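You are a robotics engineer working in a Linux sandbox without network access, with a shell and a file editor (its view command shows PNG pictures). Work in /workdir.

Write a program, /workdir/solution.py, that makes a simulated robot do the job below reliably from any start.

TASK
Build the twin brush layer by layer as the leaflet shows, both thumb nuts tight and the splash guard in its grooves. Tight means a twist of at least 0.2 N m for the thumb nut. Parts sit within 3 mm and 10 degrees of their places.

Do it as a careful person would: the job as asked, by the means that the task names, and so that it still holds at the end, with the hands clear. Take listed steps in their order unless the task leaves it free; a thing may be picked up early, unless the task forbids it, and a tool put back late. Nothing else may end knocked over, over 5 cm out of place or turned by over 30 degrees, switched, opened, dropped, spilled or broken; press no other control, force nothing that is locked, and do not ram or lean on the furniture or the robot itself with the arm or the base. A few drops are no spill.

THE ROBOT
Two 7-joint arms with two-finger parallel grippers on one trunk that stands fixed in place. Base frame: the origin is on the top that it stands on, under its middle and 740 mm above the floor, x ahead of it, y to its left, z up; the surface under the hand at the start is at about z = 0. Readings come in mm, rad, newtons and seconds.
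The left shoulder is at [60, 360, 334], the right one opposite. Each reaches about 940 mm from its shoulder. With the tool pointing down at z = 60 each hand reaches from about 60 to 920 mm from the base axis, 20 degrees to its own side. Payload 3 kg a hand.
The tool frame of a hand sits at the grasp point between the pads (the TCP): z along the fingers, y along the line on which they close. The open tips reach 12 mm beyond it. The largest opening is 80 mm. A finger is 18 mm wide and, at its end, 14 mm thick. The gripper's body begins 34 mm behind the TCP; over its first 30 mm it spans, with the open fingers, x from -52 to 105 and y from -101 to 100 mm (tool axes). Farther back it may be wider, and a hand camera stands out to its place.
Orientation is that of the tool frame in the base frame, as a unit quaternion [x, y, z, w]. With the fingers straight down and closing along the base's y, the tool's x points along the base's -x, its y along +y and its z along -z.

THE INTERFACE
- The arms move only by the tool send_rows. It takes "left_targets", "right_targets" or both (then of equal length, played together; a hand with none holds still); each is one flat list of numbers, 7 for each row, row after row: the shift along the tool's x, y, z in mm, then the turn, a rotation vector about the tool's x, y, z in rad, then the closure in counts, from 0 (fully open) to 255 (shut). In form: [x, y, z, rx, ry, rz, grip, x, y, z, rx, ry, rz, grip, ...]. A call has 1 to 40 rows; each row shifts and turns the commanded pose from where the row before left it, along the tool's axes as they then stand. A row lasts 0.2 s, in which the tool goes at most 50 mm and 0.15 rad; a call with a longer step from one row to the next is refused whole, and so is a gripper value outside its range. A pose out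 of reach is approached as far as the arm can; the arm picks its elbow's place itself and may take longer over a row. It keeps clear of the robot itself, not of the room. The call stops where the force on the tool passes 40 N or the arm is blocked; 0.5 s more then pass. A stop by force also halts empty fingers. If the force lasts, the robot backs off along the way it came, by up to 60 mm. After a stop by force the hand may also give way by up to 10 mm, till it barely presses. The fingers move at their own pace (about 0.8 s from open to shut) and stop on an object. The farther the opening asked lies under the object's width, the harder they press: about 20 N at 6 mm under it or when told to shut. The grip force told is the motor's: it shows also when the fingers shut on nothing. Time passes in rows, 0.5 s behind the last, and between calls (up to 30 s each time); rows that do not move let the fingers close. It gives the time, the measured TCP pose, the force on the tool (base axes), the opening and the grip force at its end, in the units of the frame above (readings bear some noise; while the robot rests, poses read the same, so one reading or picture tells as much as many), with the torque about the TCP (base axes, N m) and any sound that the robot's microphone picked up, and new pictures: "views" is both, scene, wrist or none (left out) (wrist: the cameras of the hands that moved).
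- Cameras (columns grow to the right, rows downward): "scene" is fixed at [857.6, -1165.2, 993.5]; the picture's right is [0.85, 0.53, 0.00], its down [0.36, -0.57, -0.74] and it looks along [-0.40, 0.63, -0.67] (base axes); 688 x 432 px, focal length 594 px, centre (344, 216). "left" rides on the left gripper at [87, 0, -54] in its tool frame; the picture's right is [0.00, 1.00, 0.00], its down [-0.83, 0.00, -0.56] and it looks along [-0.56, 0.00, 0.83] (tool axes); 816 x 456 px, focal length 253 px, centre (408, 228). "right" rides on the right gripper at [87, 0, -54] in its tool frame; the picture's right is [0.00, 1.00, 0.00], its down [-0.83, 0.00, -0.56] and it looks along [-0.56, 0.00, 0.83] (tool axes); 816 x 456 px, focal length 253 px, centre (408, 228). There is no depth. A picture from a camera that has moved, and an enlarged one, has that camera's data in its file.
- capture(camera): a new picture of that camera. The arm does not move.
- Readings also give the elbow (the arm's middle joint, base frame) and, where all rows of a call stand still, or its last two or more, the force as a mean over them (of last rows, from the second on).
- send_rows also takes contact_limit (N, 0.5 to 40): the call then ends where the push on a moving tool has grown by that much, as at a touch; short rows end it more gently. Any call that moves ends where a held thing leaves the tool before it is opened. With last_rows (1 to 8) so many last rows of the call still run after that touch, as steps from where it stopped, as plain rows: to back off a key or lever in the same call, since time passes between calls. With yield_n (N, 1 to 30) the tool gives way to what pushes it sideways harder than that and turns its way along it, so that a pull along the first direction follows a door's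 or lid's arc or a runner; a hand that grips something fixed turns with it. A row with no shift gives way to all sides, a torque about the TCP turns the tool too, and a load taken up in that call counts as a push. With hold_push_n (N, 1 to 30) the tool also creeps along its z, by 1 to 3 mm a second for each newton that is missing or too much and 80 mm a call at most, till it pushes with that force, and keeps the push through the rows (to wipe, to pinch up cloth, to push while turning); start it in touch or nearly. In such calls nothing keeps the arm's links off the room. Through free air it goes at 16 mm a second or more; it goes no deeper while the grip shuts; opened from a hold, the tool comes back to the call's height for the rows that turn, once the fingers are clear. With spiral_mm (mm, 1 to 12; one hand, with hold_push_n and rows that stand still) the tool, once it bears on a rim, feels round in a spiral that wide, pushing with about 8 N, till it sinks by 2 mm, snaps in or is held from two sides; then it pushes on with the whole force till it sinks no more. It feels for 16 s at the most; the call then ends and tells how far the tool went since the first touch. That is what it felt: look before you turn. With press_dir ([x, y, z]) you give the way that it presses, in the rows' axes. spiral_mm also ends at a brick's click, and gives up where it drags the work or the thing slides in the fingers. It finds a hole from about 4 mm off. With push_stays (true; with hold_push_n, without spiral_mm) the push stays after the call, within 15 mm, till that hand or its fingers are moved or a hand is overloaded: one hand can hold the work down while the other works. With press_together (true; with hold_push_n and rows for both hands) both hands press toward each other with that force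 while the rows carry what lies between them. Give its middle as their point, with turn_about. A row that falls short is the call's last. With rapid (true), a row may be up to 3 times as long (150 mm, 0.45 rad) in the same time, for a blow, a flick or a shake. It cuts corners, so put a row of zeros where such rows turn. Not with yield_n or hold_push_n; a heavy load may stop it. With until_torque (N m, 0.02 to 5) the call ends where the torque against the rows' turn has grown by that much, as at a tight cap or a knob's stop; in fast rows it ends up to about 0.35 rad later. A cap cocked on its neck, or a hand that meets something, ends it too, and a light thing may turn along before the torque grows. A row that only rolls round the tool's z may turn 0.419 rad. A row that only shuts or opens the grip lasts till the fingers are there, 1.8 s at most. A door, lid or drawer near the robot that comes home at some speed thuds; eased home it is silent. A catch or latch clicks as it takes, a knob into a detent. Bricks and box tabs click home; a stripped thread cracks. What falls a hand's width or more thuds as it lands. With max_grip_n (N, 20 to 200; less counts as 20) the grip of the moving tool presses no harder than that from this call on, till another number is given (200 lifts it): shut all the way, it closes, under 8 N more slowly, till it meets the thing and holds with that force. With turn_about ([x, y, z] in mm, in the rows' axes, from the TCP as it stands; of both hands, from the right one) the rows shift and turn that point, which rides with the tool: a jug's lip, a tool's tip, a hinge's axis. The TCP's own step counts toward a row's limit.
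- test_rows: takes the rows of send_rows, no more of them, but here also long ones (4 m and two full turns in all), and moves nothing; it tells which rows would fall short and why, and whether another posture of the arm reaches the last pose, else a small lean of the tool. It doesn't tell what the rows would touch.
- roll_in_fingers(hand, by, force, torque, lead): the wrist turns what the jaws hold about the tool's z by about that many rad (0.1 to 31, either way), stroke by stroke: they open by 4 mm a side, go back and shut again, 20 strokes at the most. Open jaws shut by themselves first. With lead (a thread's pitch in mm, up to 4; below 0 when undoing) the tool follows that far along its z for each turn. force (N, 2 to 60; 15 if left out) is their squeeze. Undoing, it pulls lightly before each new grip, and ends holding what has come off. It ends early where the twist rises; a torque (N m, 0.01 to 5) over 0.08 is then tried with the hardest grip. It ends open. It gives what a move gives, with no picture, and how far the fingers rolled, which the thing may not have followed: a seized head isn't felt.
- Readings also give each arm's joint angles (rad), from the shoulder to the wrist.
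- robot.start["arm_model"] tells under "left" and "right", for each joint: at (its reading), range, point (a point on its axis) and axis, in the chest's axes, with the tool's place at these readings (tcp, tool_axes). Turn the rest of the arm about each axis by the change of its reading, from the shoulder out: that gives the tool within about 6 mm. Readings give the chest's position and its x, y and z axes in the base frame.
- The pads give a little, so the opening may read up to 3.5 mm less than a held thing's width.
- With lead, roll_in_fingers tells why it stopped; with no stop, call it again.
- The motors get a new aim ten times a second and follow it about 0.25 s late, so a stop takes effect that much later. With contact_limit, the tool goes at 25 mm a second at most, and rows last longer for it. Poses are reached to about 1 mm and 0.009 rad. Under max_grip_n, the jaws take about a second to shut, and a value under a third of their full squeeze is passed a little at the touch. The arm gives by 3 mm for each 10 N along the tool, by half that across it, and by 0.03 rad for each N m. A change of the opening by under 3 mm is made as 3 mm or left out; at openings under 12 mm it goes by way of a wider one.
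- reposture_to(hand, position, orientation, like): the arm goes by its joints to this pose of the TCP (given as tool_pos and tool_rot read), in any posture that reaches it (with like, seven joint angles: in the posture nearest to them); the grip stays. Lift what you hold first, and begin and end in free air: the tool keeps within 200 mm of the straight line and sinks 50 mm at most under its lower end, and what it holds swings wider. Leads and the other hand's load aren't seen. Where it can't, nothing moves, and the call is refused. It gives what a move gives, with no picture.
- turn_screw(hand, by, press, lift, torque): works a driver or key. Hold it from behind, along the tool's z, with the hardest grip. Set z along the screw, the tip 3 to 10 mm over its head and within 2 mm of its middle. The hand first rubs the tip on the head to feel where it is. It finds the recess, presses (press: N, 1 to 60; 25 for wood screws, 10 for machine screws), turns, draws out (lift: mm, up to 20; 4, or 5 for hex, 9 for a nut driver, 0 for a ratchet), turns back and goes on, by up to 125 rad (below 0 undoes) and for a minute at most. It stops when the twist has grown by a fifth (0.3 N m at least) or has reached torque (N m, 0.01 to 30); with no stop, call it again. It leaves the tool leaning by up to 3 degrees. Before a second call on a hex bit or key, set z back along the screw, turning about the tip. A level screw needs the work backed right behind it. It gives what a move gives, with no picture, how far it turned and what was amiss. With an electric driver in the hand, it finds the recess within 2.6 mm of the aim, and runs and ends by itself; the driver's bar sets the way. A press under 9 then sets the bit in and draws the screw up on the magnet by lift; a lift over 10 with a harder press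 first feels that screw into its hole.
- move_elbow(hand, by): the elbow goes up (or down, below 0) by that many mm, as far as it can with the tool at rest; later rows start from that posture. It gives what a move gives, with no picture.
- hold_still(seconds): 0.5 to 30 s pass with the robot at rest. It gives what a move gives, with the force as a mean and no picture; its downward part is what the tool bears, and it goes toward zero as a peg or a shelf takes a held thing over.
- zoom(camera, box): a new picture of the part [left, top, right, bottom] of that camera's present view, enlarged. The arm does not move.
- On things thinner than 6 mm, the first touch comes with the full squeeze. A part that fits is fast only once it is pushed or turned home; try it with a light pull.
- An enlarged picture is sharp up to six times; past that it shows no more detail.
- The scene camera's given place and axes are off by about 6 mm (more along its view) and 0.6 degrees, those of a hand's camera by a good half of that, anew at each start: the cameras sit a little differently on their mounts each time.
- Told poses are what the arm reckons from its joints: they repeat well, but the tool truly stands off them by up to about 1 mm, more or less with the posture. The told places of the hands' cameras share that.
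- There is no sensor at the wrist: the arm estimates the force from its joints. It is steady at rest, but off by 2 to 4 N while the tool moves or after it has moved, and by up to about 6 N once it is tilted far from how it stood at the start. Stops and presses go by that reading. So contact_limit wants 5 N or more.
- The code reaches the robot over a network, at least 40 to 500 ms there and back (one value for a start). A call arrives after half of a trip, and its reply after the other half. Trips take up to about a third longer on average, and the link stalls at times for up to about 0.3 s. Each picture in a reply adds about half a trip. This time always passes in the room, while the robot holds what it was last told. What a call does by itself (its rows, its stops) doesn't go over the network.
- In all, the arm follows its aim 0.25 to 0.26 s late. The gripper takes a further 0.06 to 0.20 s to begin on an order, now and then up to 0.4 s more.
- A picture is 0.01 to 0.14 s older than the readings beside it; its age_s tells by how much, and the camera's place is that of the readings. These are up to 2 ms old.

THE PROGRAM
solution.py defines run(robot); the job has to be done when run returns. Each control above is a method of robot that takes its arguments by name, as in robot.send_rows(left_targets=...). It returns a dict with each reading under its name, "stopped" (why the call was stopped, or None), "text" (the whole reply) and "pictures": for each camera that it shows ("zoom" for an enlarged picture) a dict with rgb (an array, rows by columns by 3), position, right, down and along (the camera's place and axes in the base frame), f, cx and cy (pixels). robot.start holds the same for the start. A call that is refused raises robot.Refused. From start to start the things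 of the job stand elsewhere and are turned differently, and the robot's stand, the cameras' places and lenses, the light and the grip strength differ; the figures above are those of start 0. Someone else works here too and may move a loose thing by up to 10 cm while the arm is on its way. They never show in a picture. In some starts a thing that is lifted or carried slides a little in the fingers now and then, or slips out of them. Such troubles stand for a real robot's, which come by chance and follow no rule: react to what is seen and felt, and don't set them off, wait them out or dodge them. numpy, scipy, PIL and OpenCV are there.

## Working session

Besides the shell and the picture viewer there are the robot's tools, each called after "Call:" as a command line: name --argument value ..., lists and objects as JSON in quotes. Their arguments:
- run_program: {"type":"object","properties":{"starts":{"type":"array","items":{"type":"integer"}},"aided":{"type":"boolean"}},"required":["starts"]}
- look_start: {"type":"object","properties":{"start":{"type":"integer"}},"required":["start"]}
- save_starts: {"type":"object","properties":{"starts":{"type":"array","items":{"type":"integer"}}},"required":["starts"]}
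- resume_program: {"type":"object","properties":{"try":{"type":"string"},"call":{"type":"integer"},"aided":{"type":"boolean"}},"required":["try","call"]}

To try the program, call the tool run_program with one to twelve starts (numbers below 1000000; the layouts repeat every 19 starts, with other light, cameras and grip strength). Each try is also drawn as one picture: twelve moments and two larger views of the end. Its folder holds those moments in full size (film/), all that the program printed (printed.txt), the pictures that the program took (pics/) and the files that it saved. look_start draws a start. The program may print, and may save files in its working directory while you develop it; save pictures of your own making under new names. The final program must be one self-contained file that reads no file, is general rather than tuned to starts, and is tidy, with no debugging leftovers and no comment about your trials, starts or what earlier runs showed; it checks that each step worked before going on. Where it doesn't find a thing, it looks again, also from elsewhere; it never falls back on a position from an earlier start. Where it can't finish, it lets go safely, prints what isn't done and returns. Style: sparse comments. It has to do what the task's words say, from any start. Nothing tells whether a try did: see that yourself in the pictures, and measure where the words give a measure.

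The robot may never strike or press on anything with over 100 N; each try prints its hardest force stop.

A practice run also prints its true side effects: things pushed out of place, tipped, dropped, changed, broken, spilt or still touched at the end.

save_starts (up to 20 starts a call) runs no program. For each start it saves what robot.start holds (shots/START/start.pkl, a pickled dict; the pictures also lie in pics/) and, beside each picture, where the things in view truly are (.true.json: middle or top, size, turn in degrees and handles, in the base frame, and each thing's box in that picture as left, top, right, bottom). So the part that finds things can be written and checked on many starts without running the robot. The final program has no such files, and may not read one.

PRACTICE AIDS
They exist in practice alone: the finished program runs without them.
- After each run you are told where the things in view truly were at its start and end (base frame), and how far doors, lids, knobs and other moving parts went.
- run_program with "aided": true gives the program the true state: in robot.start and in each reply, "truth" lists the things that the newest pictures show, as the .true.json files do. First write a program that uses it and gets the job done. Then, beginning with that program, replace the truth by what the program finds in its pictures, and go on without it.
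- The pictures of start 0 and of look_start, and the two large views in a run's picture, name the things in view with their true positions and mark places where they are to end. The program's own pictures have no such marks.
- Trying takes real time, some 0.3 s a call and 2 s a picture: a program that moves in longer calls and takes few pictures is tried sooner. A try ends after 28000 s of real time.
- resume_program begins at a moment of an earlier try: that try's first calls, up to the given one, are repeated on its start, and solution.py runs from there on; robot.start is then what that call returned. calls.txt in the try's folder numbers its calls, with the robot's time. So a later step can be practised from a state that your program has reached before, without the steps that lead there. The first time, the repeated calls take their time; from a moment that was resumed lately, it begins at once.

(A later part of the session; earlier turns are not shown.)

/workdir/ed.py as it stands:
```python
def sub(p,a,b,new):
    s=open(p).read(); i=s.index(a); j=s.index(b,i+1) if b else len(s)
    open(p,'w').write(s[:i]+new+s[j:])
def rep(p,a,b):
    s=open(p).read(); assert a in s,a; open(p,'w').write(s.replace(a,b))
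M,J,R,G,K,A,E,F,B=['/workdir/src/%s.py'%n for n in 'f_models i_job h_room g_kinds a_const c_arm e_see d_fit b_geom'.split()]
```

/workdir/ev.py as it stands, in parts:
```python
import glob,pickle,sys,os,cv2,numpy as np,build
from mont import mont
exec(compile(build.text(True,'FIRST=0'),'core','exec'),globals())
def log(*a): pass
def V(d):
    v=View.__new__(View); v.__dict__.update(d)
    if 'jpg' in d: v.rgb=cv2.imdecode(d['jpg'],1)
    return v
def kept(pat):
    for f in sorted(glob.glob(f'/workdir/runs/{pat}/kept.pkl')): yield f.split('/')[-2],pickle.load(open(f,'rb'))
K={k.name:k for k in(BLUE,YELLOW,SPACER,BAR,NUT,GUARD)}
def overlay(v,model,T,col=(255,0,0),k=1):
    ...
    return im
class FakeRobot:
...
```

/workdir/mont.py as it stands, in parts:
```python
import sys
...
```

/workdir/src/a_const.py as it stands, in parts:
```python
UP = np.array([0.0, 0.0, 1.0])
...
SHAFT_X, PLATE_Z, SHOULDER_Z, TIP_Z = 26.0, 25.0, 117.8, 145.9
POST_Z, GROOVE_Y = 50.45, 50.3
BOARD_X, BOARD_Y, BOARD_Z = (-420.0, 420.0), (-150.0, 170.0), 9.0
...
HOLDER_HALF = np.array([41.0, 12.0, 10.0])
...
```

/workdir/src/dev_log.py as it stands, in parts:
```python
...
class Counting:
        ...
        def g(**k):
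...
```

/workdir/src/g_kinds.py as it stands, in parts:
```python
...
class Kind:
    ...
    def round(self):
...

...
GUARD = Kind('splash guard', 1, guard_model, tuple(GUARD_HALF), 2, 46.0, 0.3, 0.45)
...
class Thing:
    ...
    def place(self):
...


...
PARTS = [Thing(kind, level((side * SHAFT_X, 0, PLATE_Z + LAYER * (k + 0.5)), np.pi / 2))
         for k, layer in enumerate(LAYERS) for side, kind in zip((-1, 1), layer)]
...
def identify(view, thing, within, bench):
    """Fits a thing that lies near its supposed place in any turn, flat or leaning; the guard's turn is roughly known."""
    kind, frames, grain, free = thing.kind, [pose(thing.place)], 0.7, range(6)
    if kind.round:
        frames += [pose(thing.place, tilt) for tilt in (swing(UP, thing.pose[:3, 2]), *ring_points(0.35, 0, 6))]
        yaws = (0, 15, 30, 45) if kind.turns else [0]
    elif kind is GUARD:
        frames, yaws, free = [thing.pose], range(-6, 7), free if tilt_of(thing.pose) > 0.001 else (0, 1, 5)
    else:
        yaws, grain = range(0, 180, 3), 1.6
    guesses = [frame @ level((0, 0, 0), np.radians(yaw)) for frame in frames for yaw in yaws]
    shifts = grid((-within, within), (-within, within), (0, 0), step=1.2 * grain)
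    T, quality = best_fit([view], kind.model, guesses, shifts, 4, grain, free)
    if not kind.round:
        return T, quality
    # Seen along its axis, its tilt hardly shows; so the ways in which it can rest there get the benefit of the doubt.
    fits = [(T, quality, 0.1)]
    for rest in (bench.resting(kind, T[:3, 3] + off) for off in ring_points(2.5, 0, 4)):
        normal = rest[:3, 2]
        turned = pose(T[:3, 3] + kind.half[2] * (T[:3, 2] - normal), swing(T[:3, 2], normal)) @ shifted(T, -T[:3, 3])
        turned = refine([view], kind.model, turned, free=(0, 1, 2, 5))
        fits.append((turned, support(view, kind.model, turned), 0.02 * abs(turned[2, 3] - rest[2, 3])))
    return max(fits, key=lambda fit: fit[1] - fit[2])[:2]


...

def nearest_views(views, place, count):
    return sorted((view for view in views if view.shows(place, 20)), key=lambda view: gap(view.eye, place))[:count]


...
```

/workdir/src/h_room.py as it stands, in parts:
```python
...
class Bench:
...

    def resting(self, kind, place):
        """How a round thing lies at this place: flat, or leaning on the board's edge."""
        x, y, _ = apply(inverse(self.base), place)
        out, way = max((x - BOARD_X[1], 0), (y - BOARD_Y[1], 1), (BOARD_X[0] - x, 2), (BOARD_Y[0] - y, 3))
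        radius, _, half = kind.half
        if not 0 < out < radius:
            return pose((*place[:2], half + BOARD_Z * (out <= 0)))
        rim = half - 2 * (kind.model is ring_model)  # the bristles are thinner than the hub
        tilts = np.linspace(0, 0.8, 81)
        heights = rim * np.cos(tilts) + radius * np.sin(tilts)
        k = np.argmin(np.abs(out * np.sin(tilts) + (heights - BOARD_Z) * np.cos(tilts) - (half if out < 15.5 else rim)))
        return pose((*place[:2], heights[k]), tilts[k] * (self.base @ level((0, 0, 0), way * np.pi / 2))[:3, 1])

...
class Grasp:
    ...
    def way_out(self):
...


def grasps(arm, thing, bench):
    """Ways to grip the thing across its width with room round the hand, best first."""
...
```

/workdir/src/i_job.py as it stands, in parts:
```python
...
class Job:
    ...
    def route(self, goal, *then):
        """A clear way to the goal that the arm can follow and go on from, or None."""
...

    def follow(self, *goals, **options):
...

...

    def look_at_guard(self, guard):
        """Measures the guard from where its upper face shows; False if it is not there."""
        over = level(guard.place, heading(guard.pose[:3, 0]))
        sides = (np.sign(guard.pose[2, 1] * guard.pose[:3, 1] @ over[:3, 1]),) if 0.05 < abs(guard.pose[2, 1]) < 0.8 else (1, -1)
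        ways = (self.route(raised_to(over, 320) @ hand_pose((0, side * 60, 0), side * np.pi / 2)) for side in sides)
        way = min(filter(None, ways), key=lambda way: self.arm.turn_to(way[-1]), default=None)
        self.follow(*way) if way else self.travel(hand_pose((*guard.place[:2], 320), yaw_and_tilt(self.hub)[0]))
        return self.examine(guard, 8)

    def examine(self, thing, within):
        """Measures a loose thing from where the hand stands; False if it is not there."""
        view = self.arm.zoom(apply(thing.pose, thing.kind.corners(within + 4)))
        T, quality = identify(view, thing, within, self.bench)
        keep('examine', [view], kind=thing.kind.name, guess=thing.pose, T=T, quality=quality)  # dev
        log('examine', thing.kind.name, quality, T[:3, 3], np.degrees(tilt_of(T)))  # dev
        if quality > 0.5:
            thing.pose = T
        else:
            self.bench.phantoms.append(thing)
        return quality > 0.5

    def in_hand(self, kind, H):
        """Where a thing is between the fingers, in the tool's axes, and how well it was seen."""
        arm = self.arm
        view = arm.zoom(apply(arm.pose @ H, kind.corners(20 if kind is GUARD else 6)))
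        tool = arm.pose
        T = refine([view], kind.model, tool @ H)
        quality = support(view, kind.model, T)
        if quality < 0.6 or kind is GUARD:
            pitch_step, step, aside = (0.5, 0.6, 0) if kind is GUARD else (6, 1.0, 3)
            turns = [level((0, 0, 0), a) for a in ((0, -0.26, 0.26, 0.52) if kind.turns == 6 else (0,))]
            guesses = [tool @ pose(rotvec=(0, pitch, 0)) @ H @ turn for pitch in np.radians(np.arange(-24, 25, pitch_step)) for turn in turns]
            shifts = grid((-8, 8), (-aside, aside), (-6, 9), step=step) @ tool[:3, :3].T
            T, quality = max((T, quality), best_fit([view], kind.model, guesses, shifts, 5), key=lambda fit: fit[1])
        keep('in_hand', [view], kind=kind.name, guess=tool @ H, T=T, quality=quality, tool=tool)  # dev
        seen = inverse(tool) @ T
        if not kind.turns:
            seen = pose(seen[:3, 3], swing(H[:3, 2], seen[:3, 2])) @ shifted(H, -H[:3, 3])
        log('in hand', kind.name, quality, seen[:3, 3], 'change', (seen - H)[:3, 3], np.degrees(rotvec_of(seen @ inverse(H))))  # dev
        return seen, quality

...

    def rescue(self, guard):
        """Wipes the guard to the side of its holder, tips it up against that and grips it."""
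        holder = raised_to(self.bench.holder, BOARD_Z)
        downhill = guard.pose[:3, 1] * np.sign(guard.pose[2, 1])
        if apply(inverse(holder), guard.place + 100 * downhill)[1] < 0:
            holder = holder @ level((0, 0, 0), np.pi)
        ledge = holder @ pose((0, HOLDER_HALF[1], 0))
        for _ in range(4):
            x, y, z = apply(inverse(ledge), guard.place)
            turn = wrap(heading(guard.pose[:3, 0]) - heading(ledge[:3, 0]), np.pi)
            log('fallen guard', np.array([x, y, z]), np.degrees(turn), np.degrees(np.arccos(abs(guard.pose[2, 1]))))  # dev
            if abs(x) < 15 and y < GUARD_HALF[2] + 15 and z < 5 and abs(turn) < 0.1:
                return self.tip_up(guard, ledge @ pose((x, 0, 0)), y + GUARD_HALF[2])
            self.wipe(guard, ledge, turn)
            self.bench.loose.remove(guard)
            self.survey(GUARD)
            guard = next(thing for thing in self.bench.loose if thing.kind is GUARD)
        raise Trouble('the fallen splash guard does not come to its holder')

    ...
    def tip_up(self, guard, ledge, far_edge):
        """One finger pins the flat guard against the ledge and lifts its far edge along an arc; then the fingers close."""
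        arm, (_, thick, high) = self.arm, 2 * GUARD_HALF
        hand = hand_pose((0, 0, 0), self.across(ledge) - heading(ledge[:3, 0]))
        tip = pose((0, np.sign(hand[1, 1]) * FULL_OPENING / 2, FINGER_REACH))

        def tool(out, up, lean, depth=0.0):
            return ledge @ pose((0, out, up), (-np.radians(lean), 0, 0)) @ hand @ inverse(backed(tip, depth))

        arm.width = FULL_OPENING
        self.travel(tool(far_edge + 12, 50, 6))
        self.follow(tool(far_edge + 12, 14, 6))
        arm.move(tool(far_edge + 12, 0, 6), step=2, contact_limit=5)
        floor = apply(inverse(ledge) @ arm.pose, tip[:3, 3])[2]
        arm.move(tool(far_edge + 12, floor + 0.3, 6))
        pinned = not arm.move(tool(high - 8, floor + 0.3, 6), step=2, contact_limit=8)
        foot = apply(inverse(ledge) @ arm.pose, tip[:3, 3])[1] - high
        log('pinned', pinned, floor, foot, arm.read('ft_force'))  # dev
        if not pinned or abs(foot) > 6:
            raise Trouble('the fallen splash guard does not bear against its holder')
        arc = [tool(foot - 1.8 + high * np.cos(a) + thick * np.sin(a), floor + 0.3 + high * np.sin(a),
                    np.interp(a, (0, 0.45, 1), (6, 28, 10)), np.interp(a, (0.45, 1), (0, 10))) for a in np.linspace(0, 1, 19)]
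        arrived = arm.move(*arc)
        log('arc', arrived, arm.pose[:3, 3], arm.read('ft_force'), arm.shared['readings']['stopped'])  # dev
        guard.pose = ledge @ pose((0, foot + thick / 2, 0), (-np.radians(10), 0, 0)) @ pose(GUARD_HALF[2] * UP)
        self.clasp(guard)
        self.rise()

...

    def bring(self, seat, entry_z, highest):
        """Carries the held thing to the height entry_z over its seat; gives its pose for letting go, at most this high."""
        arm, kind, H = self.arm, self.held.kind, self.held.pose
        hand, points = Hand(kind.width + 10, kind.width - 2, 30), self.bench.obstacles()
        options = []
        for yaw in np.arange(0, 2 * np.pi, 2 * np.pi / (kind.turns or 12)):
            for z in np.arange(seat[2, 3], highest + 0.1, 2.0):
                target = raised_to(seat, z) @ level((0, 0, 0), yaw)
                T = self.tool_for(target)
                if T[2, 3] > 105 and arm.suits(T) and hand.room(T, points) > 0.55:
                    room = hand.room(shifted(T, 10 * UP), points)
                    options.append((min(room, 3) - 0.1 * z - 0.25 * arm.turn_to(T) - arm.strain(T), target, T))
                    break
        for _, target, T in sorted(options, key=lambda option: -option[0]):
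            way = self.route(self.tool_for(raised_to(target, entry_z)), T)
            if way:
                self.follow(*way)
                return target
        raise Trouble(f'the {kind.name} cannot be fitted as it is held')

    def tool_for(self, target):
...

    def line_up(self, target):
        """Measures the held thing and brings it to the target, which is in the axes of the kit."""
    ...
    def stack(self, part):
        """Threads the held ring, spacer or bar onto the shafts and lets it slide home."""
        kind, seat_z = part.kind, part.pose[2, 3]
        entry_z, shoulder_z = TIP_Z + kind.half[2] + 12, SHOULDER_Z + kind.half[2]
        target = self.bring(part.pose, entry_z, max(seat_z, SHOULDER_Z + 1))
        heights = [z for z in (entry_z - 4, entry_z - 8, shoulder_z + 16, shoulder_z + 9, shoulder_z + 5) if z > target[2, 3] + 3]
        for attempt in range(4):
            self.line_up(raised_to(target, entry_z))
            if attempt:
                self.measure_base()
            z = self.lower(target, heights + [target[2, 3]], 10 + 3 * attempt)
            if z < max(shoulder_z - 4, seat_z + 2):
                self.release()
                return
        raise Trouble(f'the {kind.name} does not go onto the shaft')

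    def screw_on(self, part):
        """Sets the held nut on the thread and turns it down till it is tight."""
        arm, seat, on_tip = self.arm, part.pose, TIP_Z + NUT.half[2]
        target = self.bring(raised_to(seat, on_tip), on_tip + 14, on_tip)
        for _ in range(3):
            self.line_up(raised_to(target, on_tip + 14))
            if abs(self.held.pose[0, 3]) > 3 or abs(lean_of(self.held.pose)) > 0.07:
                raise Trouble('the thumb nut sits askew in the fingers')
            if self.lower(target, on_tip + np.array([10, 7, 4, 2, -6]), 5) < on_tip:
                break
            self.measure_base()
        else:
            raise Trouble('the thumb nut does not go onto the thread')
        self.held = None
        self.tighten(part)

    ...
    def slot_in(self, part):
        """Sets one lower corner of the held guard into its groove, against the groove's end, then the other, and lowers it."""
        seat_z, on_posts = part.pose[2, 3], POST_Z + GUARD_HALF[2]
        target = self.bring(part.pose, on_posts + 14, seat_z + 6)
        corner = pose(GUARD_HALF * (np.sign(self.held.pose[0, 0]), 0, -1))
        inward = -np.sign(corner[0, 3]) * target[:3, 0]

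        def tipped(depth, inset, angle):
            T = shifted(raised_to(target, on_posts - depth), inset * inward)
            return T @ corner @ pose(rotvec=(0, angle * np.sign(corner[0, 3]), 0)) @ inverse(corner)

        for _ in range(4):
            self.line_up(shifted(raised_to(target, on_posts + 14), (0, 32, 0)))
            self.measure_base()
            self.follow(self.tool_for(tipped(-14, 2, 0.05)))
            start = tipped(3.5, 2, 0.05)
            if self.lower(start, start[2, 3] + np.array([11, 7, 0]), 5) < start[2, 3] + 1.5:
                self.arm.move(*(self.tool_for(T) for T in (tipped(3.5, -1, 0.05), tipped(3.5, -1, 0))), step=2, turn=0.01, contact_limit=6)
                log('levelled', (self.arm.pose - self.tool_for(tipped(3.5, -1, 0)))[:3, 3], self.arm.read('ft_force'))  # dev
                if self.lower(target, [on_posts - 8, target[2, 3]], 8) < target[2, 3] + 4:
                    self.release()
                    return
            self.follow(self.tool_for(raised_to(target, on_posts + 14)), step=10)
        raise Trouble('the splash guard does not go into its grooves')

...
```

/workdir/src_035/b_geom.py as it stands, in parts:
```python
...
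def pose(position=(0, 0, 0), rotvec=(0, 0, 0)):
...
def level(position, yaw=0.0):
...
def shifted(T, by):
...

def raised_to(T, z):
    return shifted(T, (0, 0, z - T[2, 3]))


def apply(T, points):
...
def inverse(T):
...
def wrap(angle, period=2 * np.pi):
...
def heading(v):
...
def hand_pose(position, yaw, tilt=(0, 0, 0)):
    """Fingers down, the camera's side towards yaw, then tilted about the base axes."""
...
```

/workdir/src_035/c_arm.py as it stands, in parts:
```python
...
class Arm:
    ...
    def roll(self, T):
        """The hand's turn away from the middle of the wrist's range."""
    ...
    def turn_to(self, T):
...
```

View /workdir/runs/039_start40/film.png

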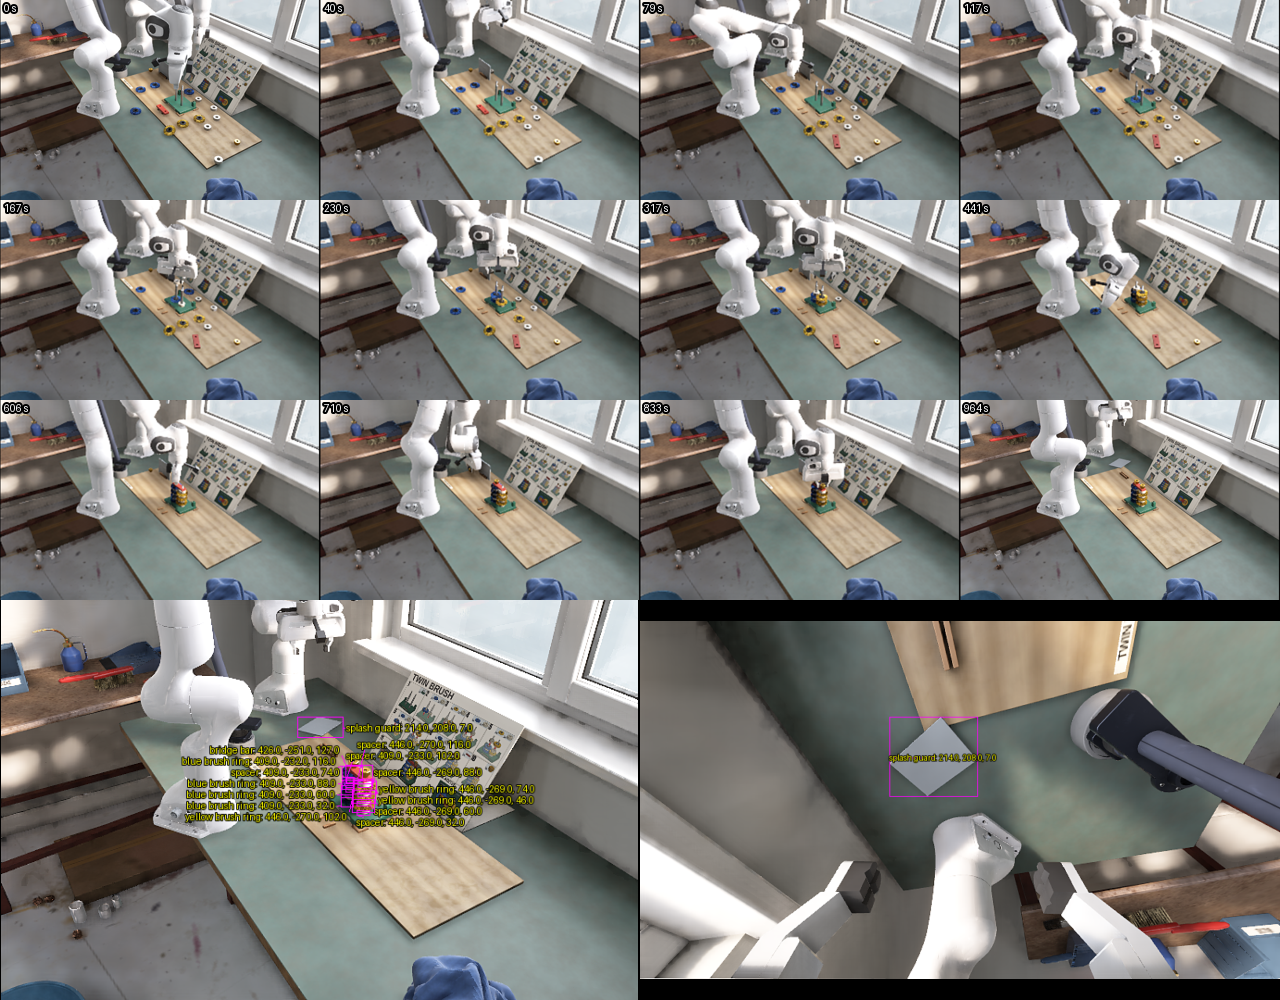

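```bash
cd /workdir && python3 - <<'EOF'
from ed import *
sub(J,"    def look_at_guard(","    def examine(",'''    def look_at_guard(self, guard):
        """Measures the guard from where its upper face shows; False if it is not there."""
        over, face = level(guard.place, heading(guard.pose[:3, 0])), upper_face(guard.pose)
        sides = [np.sign(face @ over[:3, 1])] if 0.05 < face[2] < 0.8 else [1, -1]
        for aside, height in ((60, 260), (0, 130)):
            ways = (self.route(over @ hand_pose((0, side * aside, height), side * np.pi / 2)) for side in sides)
            way = min(filter(None, ways), key=lambda way: self.arm.turn_to(way[-1]), default=None)
            if way:
                self.follow(*way)
                return self.examine(guard, 8)
        return False

''')
rep(G,"def nearest_views(",'''def upper_face(T):
    """The normal of that face of the guard which looks upwards."""
    return T[:3, 1] * np.copysign(1, T[2, 1])


def nearest_views(''')
rep(R,'''    def resting(self, kind, place):
        """How a round thing lies at this place: flat, or leaning on the board's edge."""
        x, y, _ = apply(inverse(self.base), place)
        out, way = max((x - BOARD_X[1], 0), (y - BOARD_Y[1], 1), (BOARD_X[0] - x, 2), (BOARD_Y[0] - y, 3))
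''','''    def beyond_board(self, place):
        """How far the place lies beyond the board's edge, and the level way out across that edge."""
        x, y, _ = apply(inverse(self.base), place)
        out, way = max((x - BOARD_X[1], 0), (y - BOARD_Y[1], 1), (BOARD_X[0] - x, 2), (BOARD_Y[0] - y, 3))
        return out, (self.base @ level((0, 0, 0), way * np.pi / 2))[:3, 0]

    def ledge(self, guard):
        """The foot of the low wall next to a fallen guard, y pointing away from it: the holder's side or the board's edge."""
        out, way = self.beyond_board(guard.place)
        if out > 0:
            x, y, _ = apply(inverse(self.base), guard.place)
            middle = apply(self.base, (np.clip(x, *np.add(BOARD_X, (45, -45))), np.clip(y, *np.add(BOARD_Y, (45, -45))), 0))
            return level(middle - self.beyond_board(middle + 45 * way)[0] * way + 45 * way, heading(way) - np.pi / 2)
        side = apply(inverse(self.holder), guard.place + 100 * upper_face(guard.pose))[1]
        return raised_to(self.holder, BOARD_Z) @ level((0, 0, 0), np.pi * (side < 0)) @ pose((0, HOLDER_HALF[1], 0))

    def resting(self, kind, place):
        """How a round thing lies at this place: flat, or leaning on the board's edge."""
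        out, way = self.beyond_board(place)
''')
rep(R,"middle - self.beyond_board(middle + 45 * way)[0] * way + 45 * way","middle + 45 * way")
rep(R,"tilts[k] * (self.base @ level((0, 0, 0), way * np.pi / 2))[:3, 1])","tilts[k] * np.cross(UP, way))")
sub(J,"    def rescue(","            turn = wrap(",'''    def rescue(self, guard):
        """Wipes the guard to a ledge, tips it up against that and grips it."""
        for _ in range(4):
            ledge = self.bench.ledge(guard)
            x, y, z = apply(inverse(ledge), guard.place)
''')
rep(J,"does not come to its holder","does not come to a ledge")
rep(J,"does not bear against its holder","does not bear against the ledge")
rep(J,'''    def bring(self, seat, entry_z, highest):
        """Carries the held thing to the height entry_z over its seat; gives its pose for letting go, at most this high."""''','''    def bring(self, seat, entry, highest):
        """Carries the held thing to the place entry; gives its pose for letting go, over its seat and at most this high."""''')
rep(J,"self.route(self.tool_for(raised_to(target, entry_z)), T)","self.route(self.tool_for(moved_to(target, entry)), T)")
rep(J,"target = self.bring(part.pose, entry_z, max(seat_z, SHOULDER_Z + 1))","target = self.bring(part.pose, (*part.place[:2], entry_z), max(seat_z, SHOULDER_Z + 1))")
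rep(J,"target = self.bring(raised_to(seat, on_tip), on_tip + 14, on_tip)","target = self.bring(raised_to(seat, on_tip), (*part.place[:2], on_tip + 14), on_tip)")
rep(J,"        target = self.bring(part.pose, on_posts + 14, seat_z + 6)\n","        entry = (0, GROOVE_Y + 32, on_posts + 14)\n        target = self.bring(part.pose, entry, seat_z + 6)\n")
rep(J,"self.line_up(shifted(raised_to(target, on_posts + 14), (0, 32, 0)))","self.line_up(moved_to(target, entry))")
rep(B,'''def raised_to(T, z):''','''def moved_to(T, place):
    return shifted(T, place - T[:3, 3])


def raised_to(T, z):''')
rep(J,"@ shifted(H, -H[:3, 3])","@ moved_to(H, 0)")
rep(G,"@ shifted(T, -T[:3, 3])","@ moved_to(T, 0)")
EOF
cat > s.py <<'EOF'
from ev import *
import pickle
for run,n in (('035_start40',2),('035_start42',4),('033_start1',1)):
    S=pickle.load(open(f'runs/{run}/states.pkl','rb'))[17]
    J=Job(FakeRobot(n)); J.bench.base=S['base']; J.bench.fitted=PARTS[:17]; g=Thing(GUARD,[t[1] for t in S['loose'] if 'guard' in t[0]][0]); J.bench.holder=g.pose
    J.arm.aim=J.hub
    gr=grasps(J.arm,g,J.bench)[0]; J.arm.aim=gr.way_out[1]; J.held=Thing(GUARD,inverse(gr.pose)@g.pose); J.arm.shared['readings']=dict(J.arm.shared['readings'],right_opening=3.5)
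    J.follow=lambda *w:print([ (apply(inverse(J.bench.base),T[:3,3]).round().tolist(), round(np.degrees(J.arm.roll(T)))) for T in w])
    J.bring(PARTS[17].pose,(0,82.3,114.5),81)
    for p in ((214,208,7),(230,90,11),(340,-20,11)):
        L=J.bench.ledge(Thing(GUARD,pose(p,(np.pi/2,0,0)))); print((inverse(J.bench.base)@L)[:3,[1,3]].T.round(1).tolist())
EOF
python3 s.py
```

```text
[([0.0, 82.0, 160.0], 68)]
[[-1.0, 0.0, 0.0], [-420.0, 125.0, 0.0]]
[[-0.0, 1.0, 0.0], [-306.2, 109.3, 9.0]]
[[-0.0, 1.0, 0.0], [-306.2, 109.3, 9.0]]
[([0.0, 82.0, 160.0], 68)]
[[-1.0, 0.0, 0.0], [-420.0, 125.0, 0.0]]
[[0.0, -1.0, 0.0], [-307.3, 82.1, 9.0]]
[[-0.0, 1.0, 0.0], [-307.6, 106.1, 9.0]]
[([0.0, 82.0, 161.0], 71)]
[[-1.0, 0.0, 0.0], [-420.0, 125.0, 0.0]]
[[-0.0, 1.0, 0.0], [-307.3, 108.0, 9.0]]
[[-0.0, 1.0, 0.0], [-307.3, 108.0, 9.0]]
```

```bash
cd /workdir && ls && wc -l src/* && cat build.py && cat mk.sh && cat x/g2.py
```

```text
__pycache__
ba.pkl
ba.py
basefit.pkl
build.py
dv.py
ed.py
ev.py
ev1.py
fitbase.py
fitdisc.py
g1.py
hard.pkl
lg.sh
lib0.py
mk.sh
mont.py
pics
plan_all.py
resume.py
runs
s.py
shots
sim_all.py
solution.py
src
src_023
src_035
start0
t2.py
tri.py
v
x
   20 src/a_const.py
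   14 src/a_head.py
  105 src/b_geom.py
  189 src/c_arm.py
  180 src/d_fit.py
   44 src/dev_collect.py
   40 src/dev_log.py
   54 src/dev_phys.py
   96 src/dev_stage1.py
   87 src/e_see.py
   65 src/f_models.py
  142 src/g_kinds.py
  214 src/h_room.py
  670 src/i_job.py
   21 src/x_roll.py
 1941 total
import sys,re
P=['a_head','a_const','b_geom','c_arm','d_fit','e_see','f_models','g_kinds','h_room','i_job']
def text(dev,extra=''):
    T=[open(f'/workdir/src/{p}.py').read() for p in P]
    if dev: return T[0]+open('/workdir/src/dev_log.py').read()+''.join(T[1:])+'\n'+extra+'\n'
    return ''.join(l for l in ''.join(T).splitlines(True) if not l.rstrip().endswith('# dev'))
if __name__=='__main__':
    open('/workdir/solution.py','w').write(text(sys.argv[1]=='dev','\n'.join(sys.argv[2:])))
#!/bin/bash
# mk.sh RUN STATE script SEED DROPS
(echo "SEED, DROPS = $4, $5"; cat $3) > /tmp/script.py; python3 resume.py $1 $2 /tmp/script.py
def run(robot):
    J = restore(robot); robot = J.robot; arm = J.arm
    rng = np.random.default_rng(SEED)
    def truth():
        return [(t['centre'], t['yaw'], t['tilt']) for t in robot.capture(camera='right')['truth'] if 'guard' in t['name']]
    def again():
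        J.travel(J.hub); J.measure_base(); J.survey(GUARD); J.fetch(GUARD)
    try:
        J.fetch(GUARD)
        for n in range(DROPS):
            home = J.bench.holder
            way = J.route(J.bench.base @ level((0, 82, 115)) @ inverse(J.held.pose))
            J.travel(shifted(home, 70 * UP) @ inverse(J.held.pose))
            J.line_up(inverse(J.bench.base) @ shifted(home, 70 * UP))
            way = J.route(J.tool_for(level((0, 82, 115), np.pi * rng.integers(2)))) or J.route(J.tool_for(level((0, 82, 115), np.pi))) or J.route(J.tool_for(level((0, 82, 115))))
            poses = arm.path(way, 10, 0.05)
            k = int(min(len(poses) * 0.8, rng.exponential(len(poses) / 3)))
            arm.move(*[poses[i] for i in range(0, k + 1, 4)], poses[k] @ pose((0, rng.uniform(-4, 4), 0), (rng.uniform(-0.1, 0.1), rng.uniform(-0.15, 0.15), 0)))
            J.held = None; arm.grip(16)
            log('DROP', n, k, len(poses), apply(inverse(J.bench.base), arm.pose[:3, 3]), truth(), 'call', robot.calls)
            def first(): raise Trouble('dropped')
            J.persist(first, again, 4)
        J.slot_in(PARTS[17]); J.check_off(PARTS[17])
    except Trouble as t:
        print('gave up', t)
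    finally:
        dump()
    J.finish()
```

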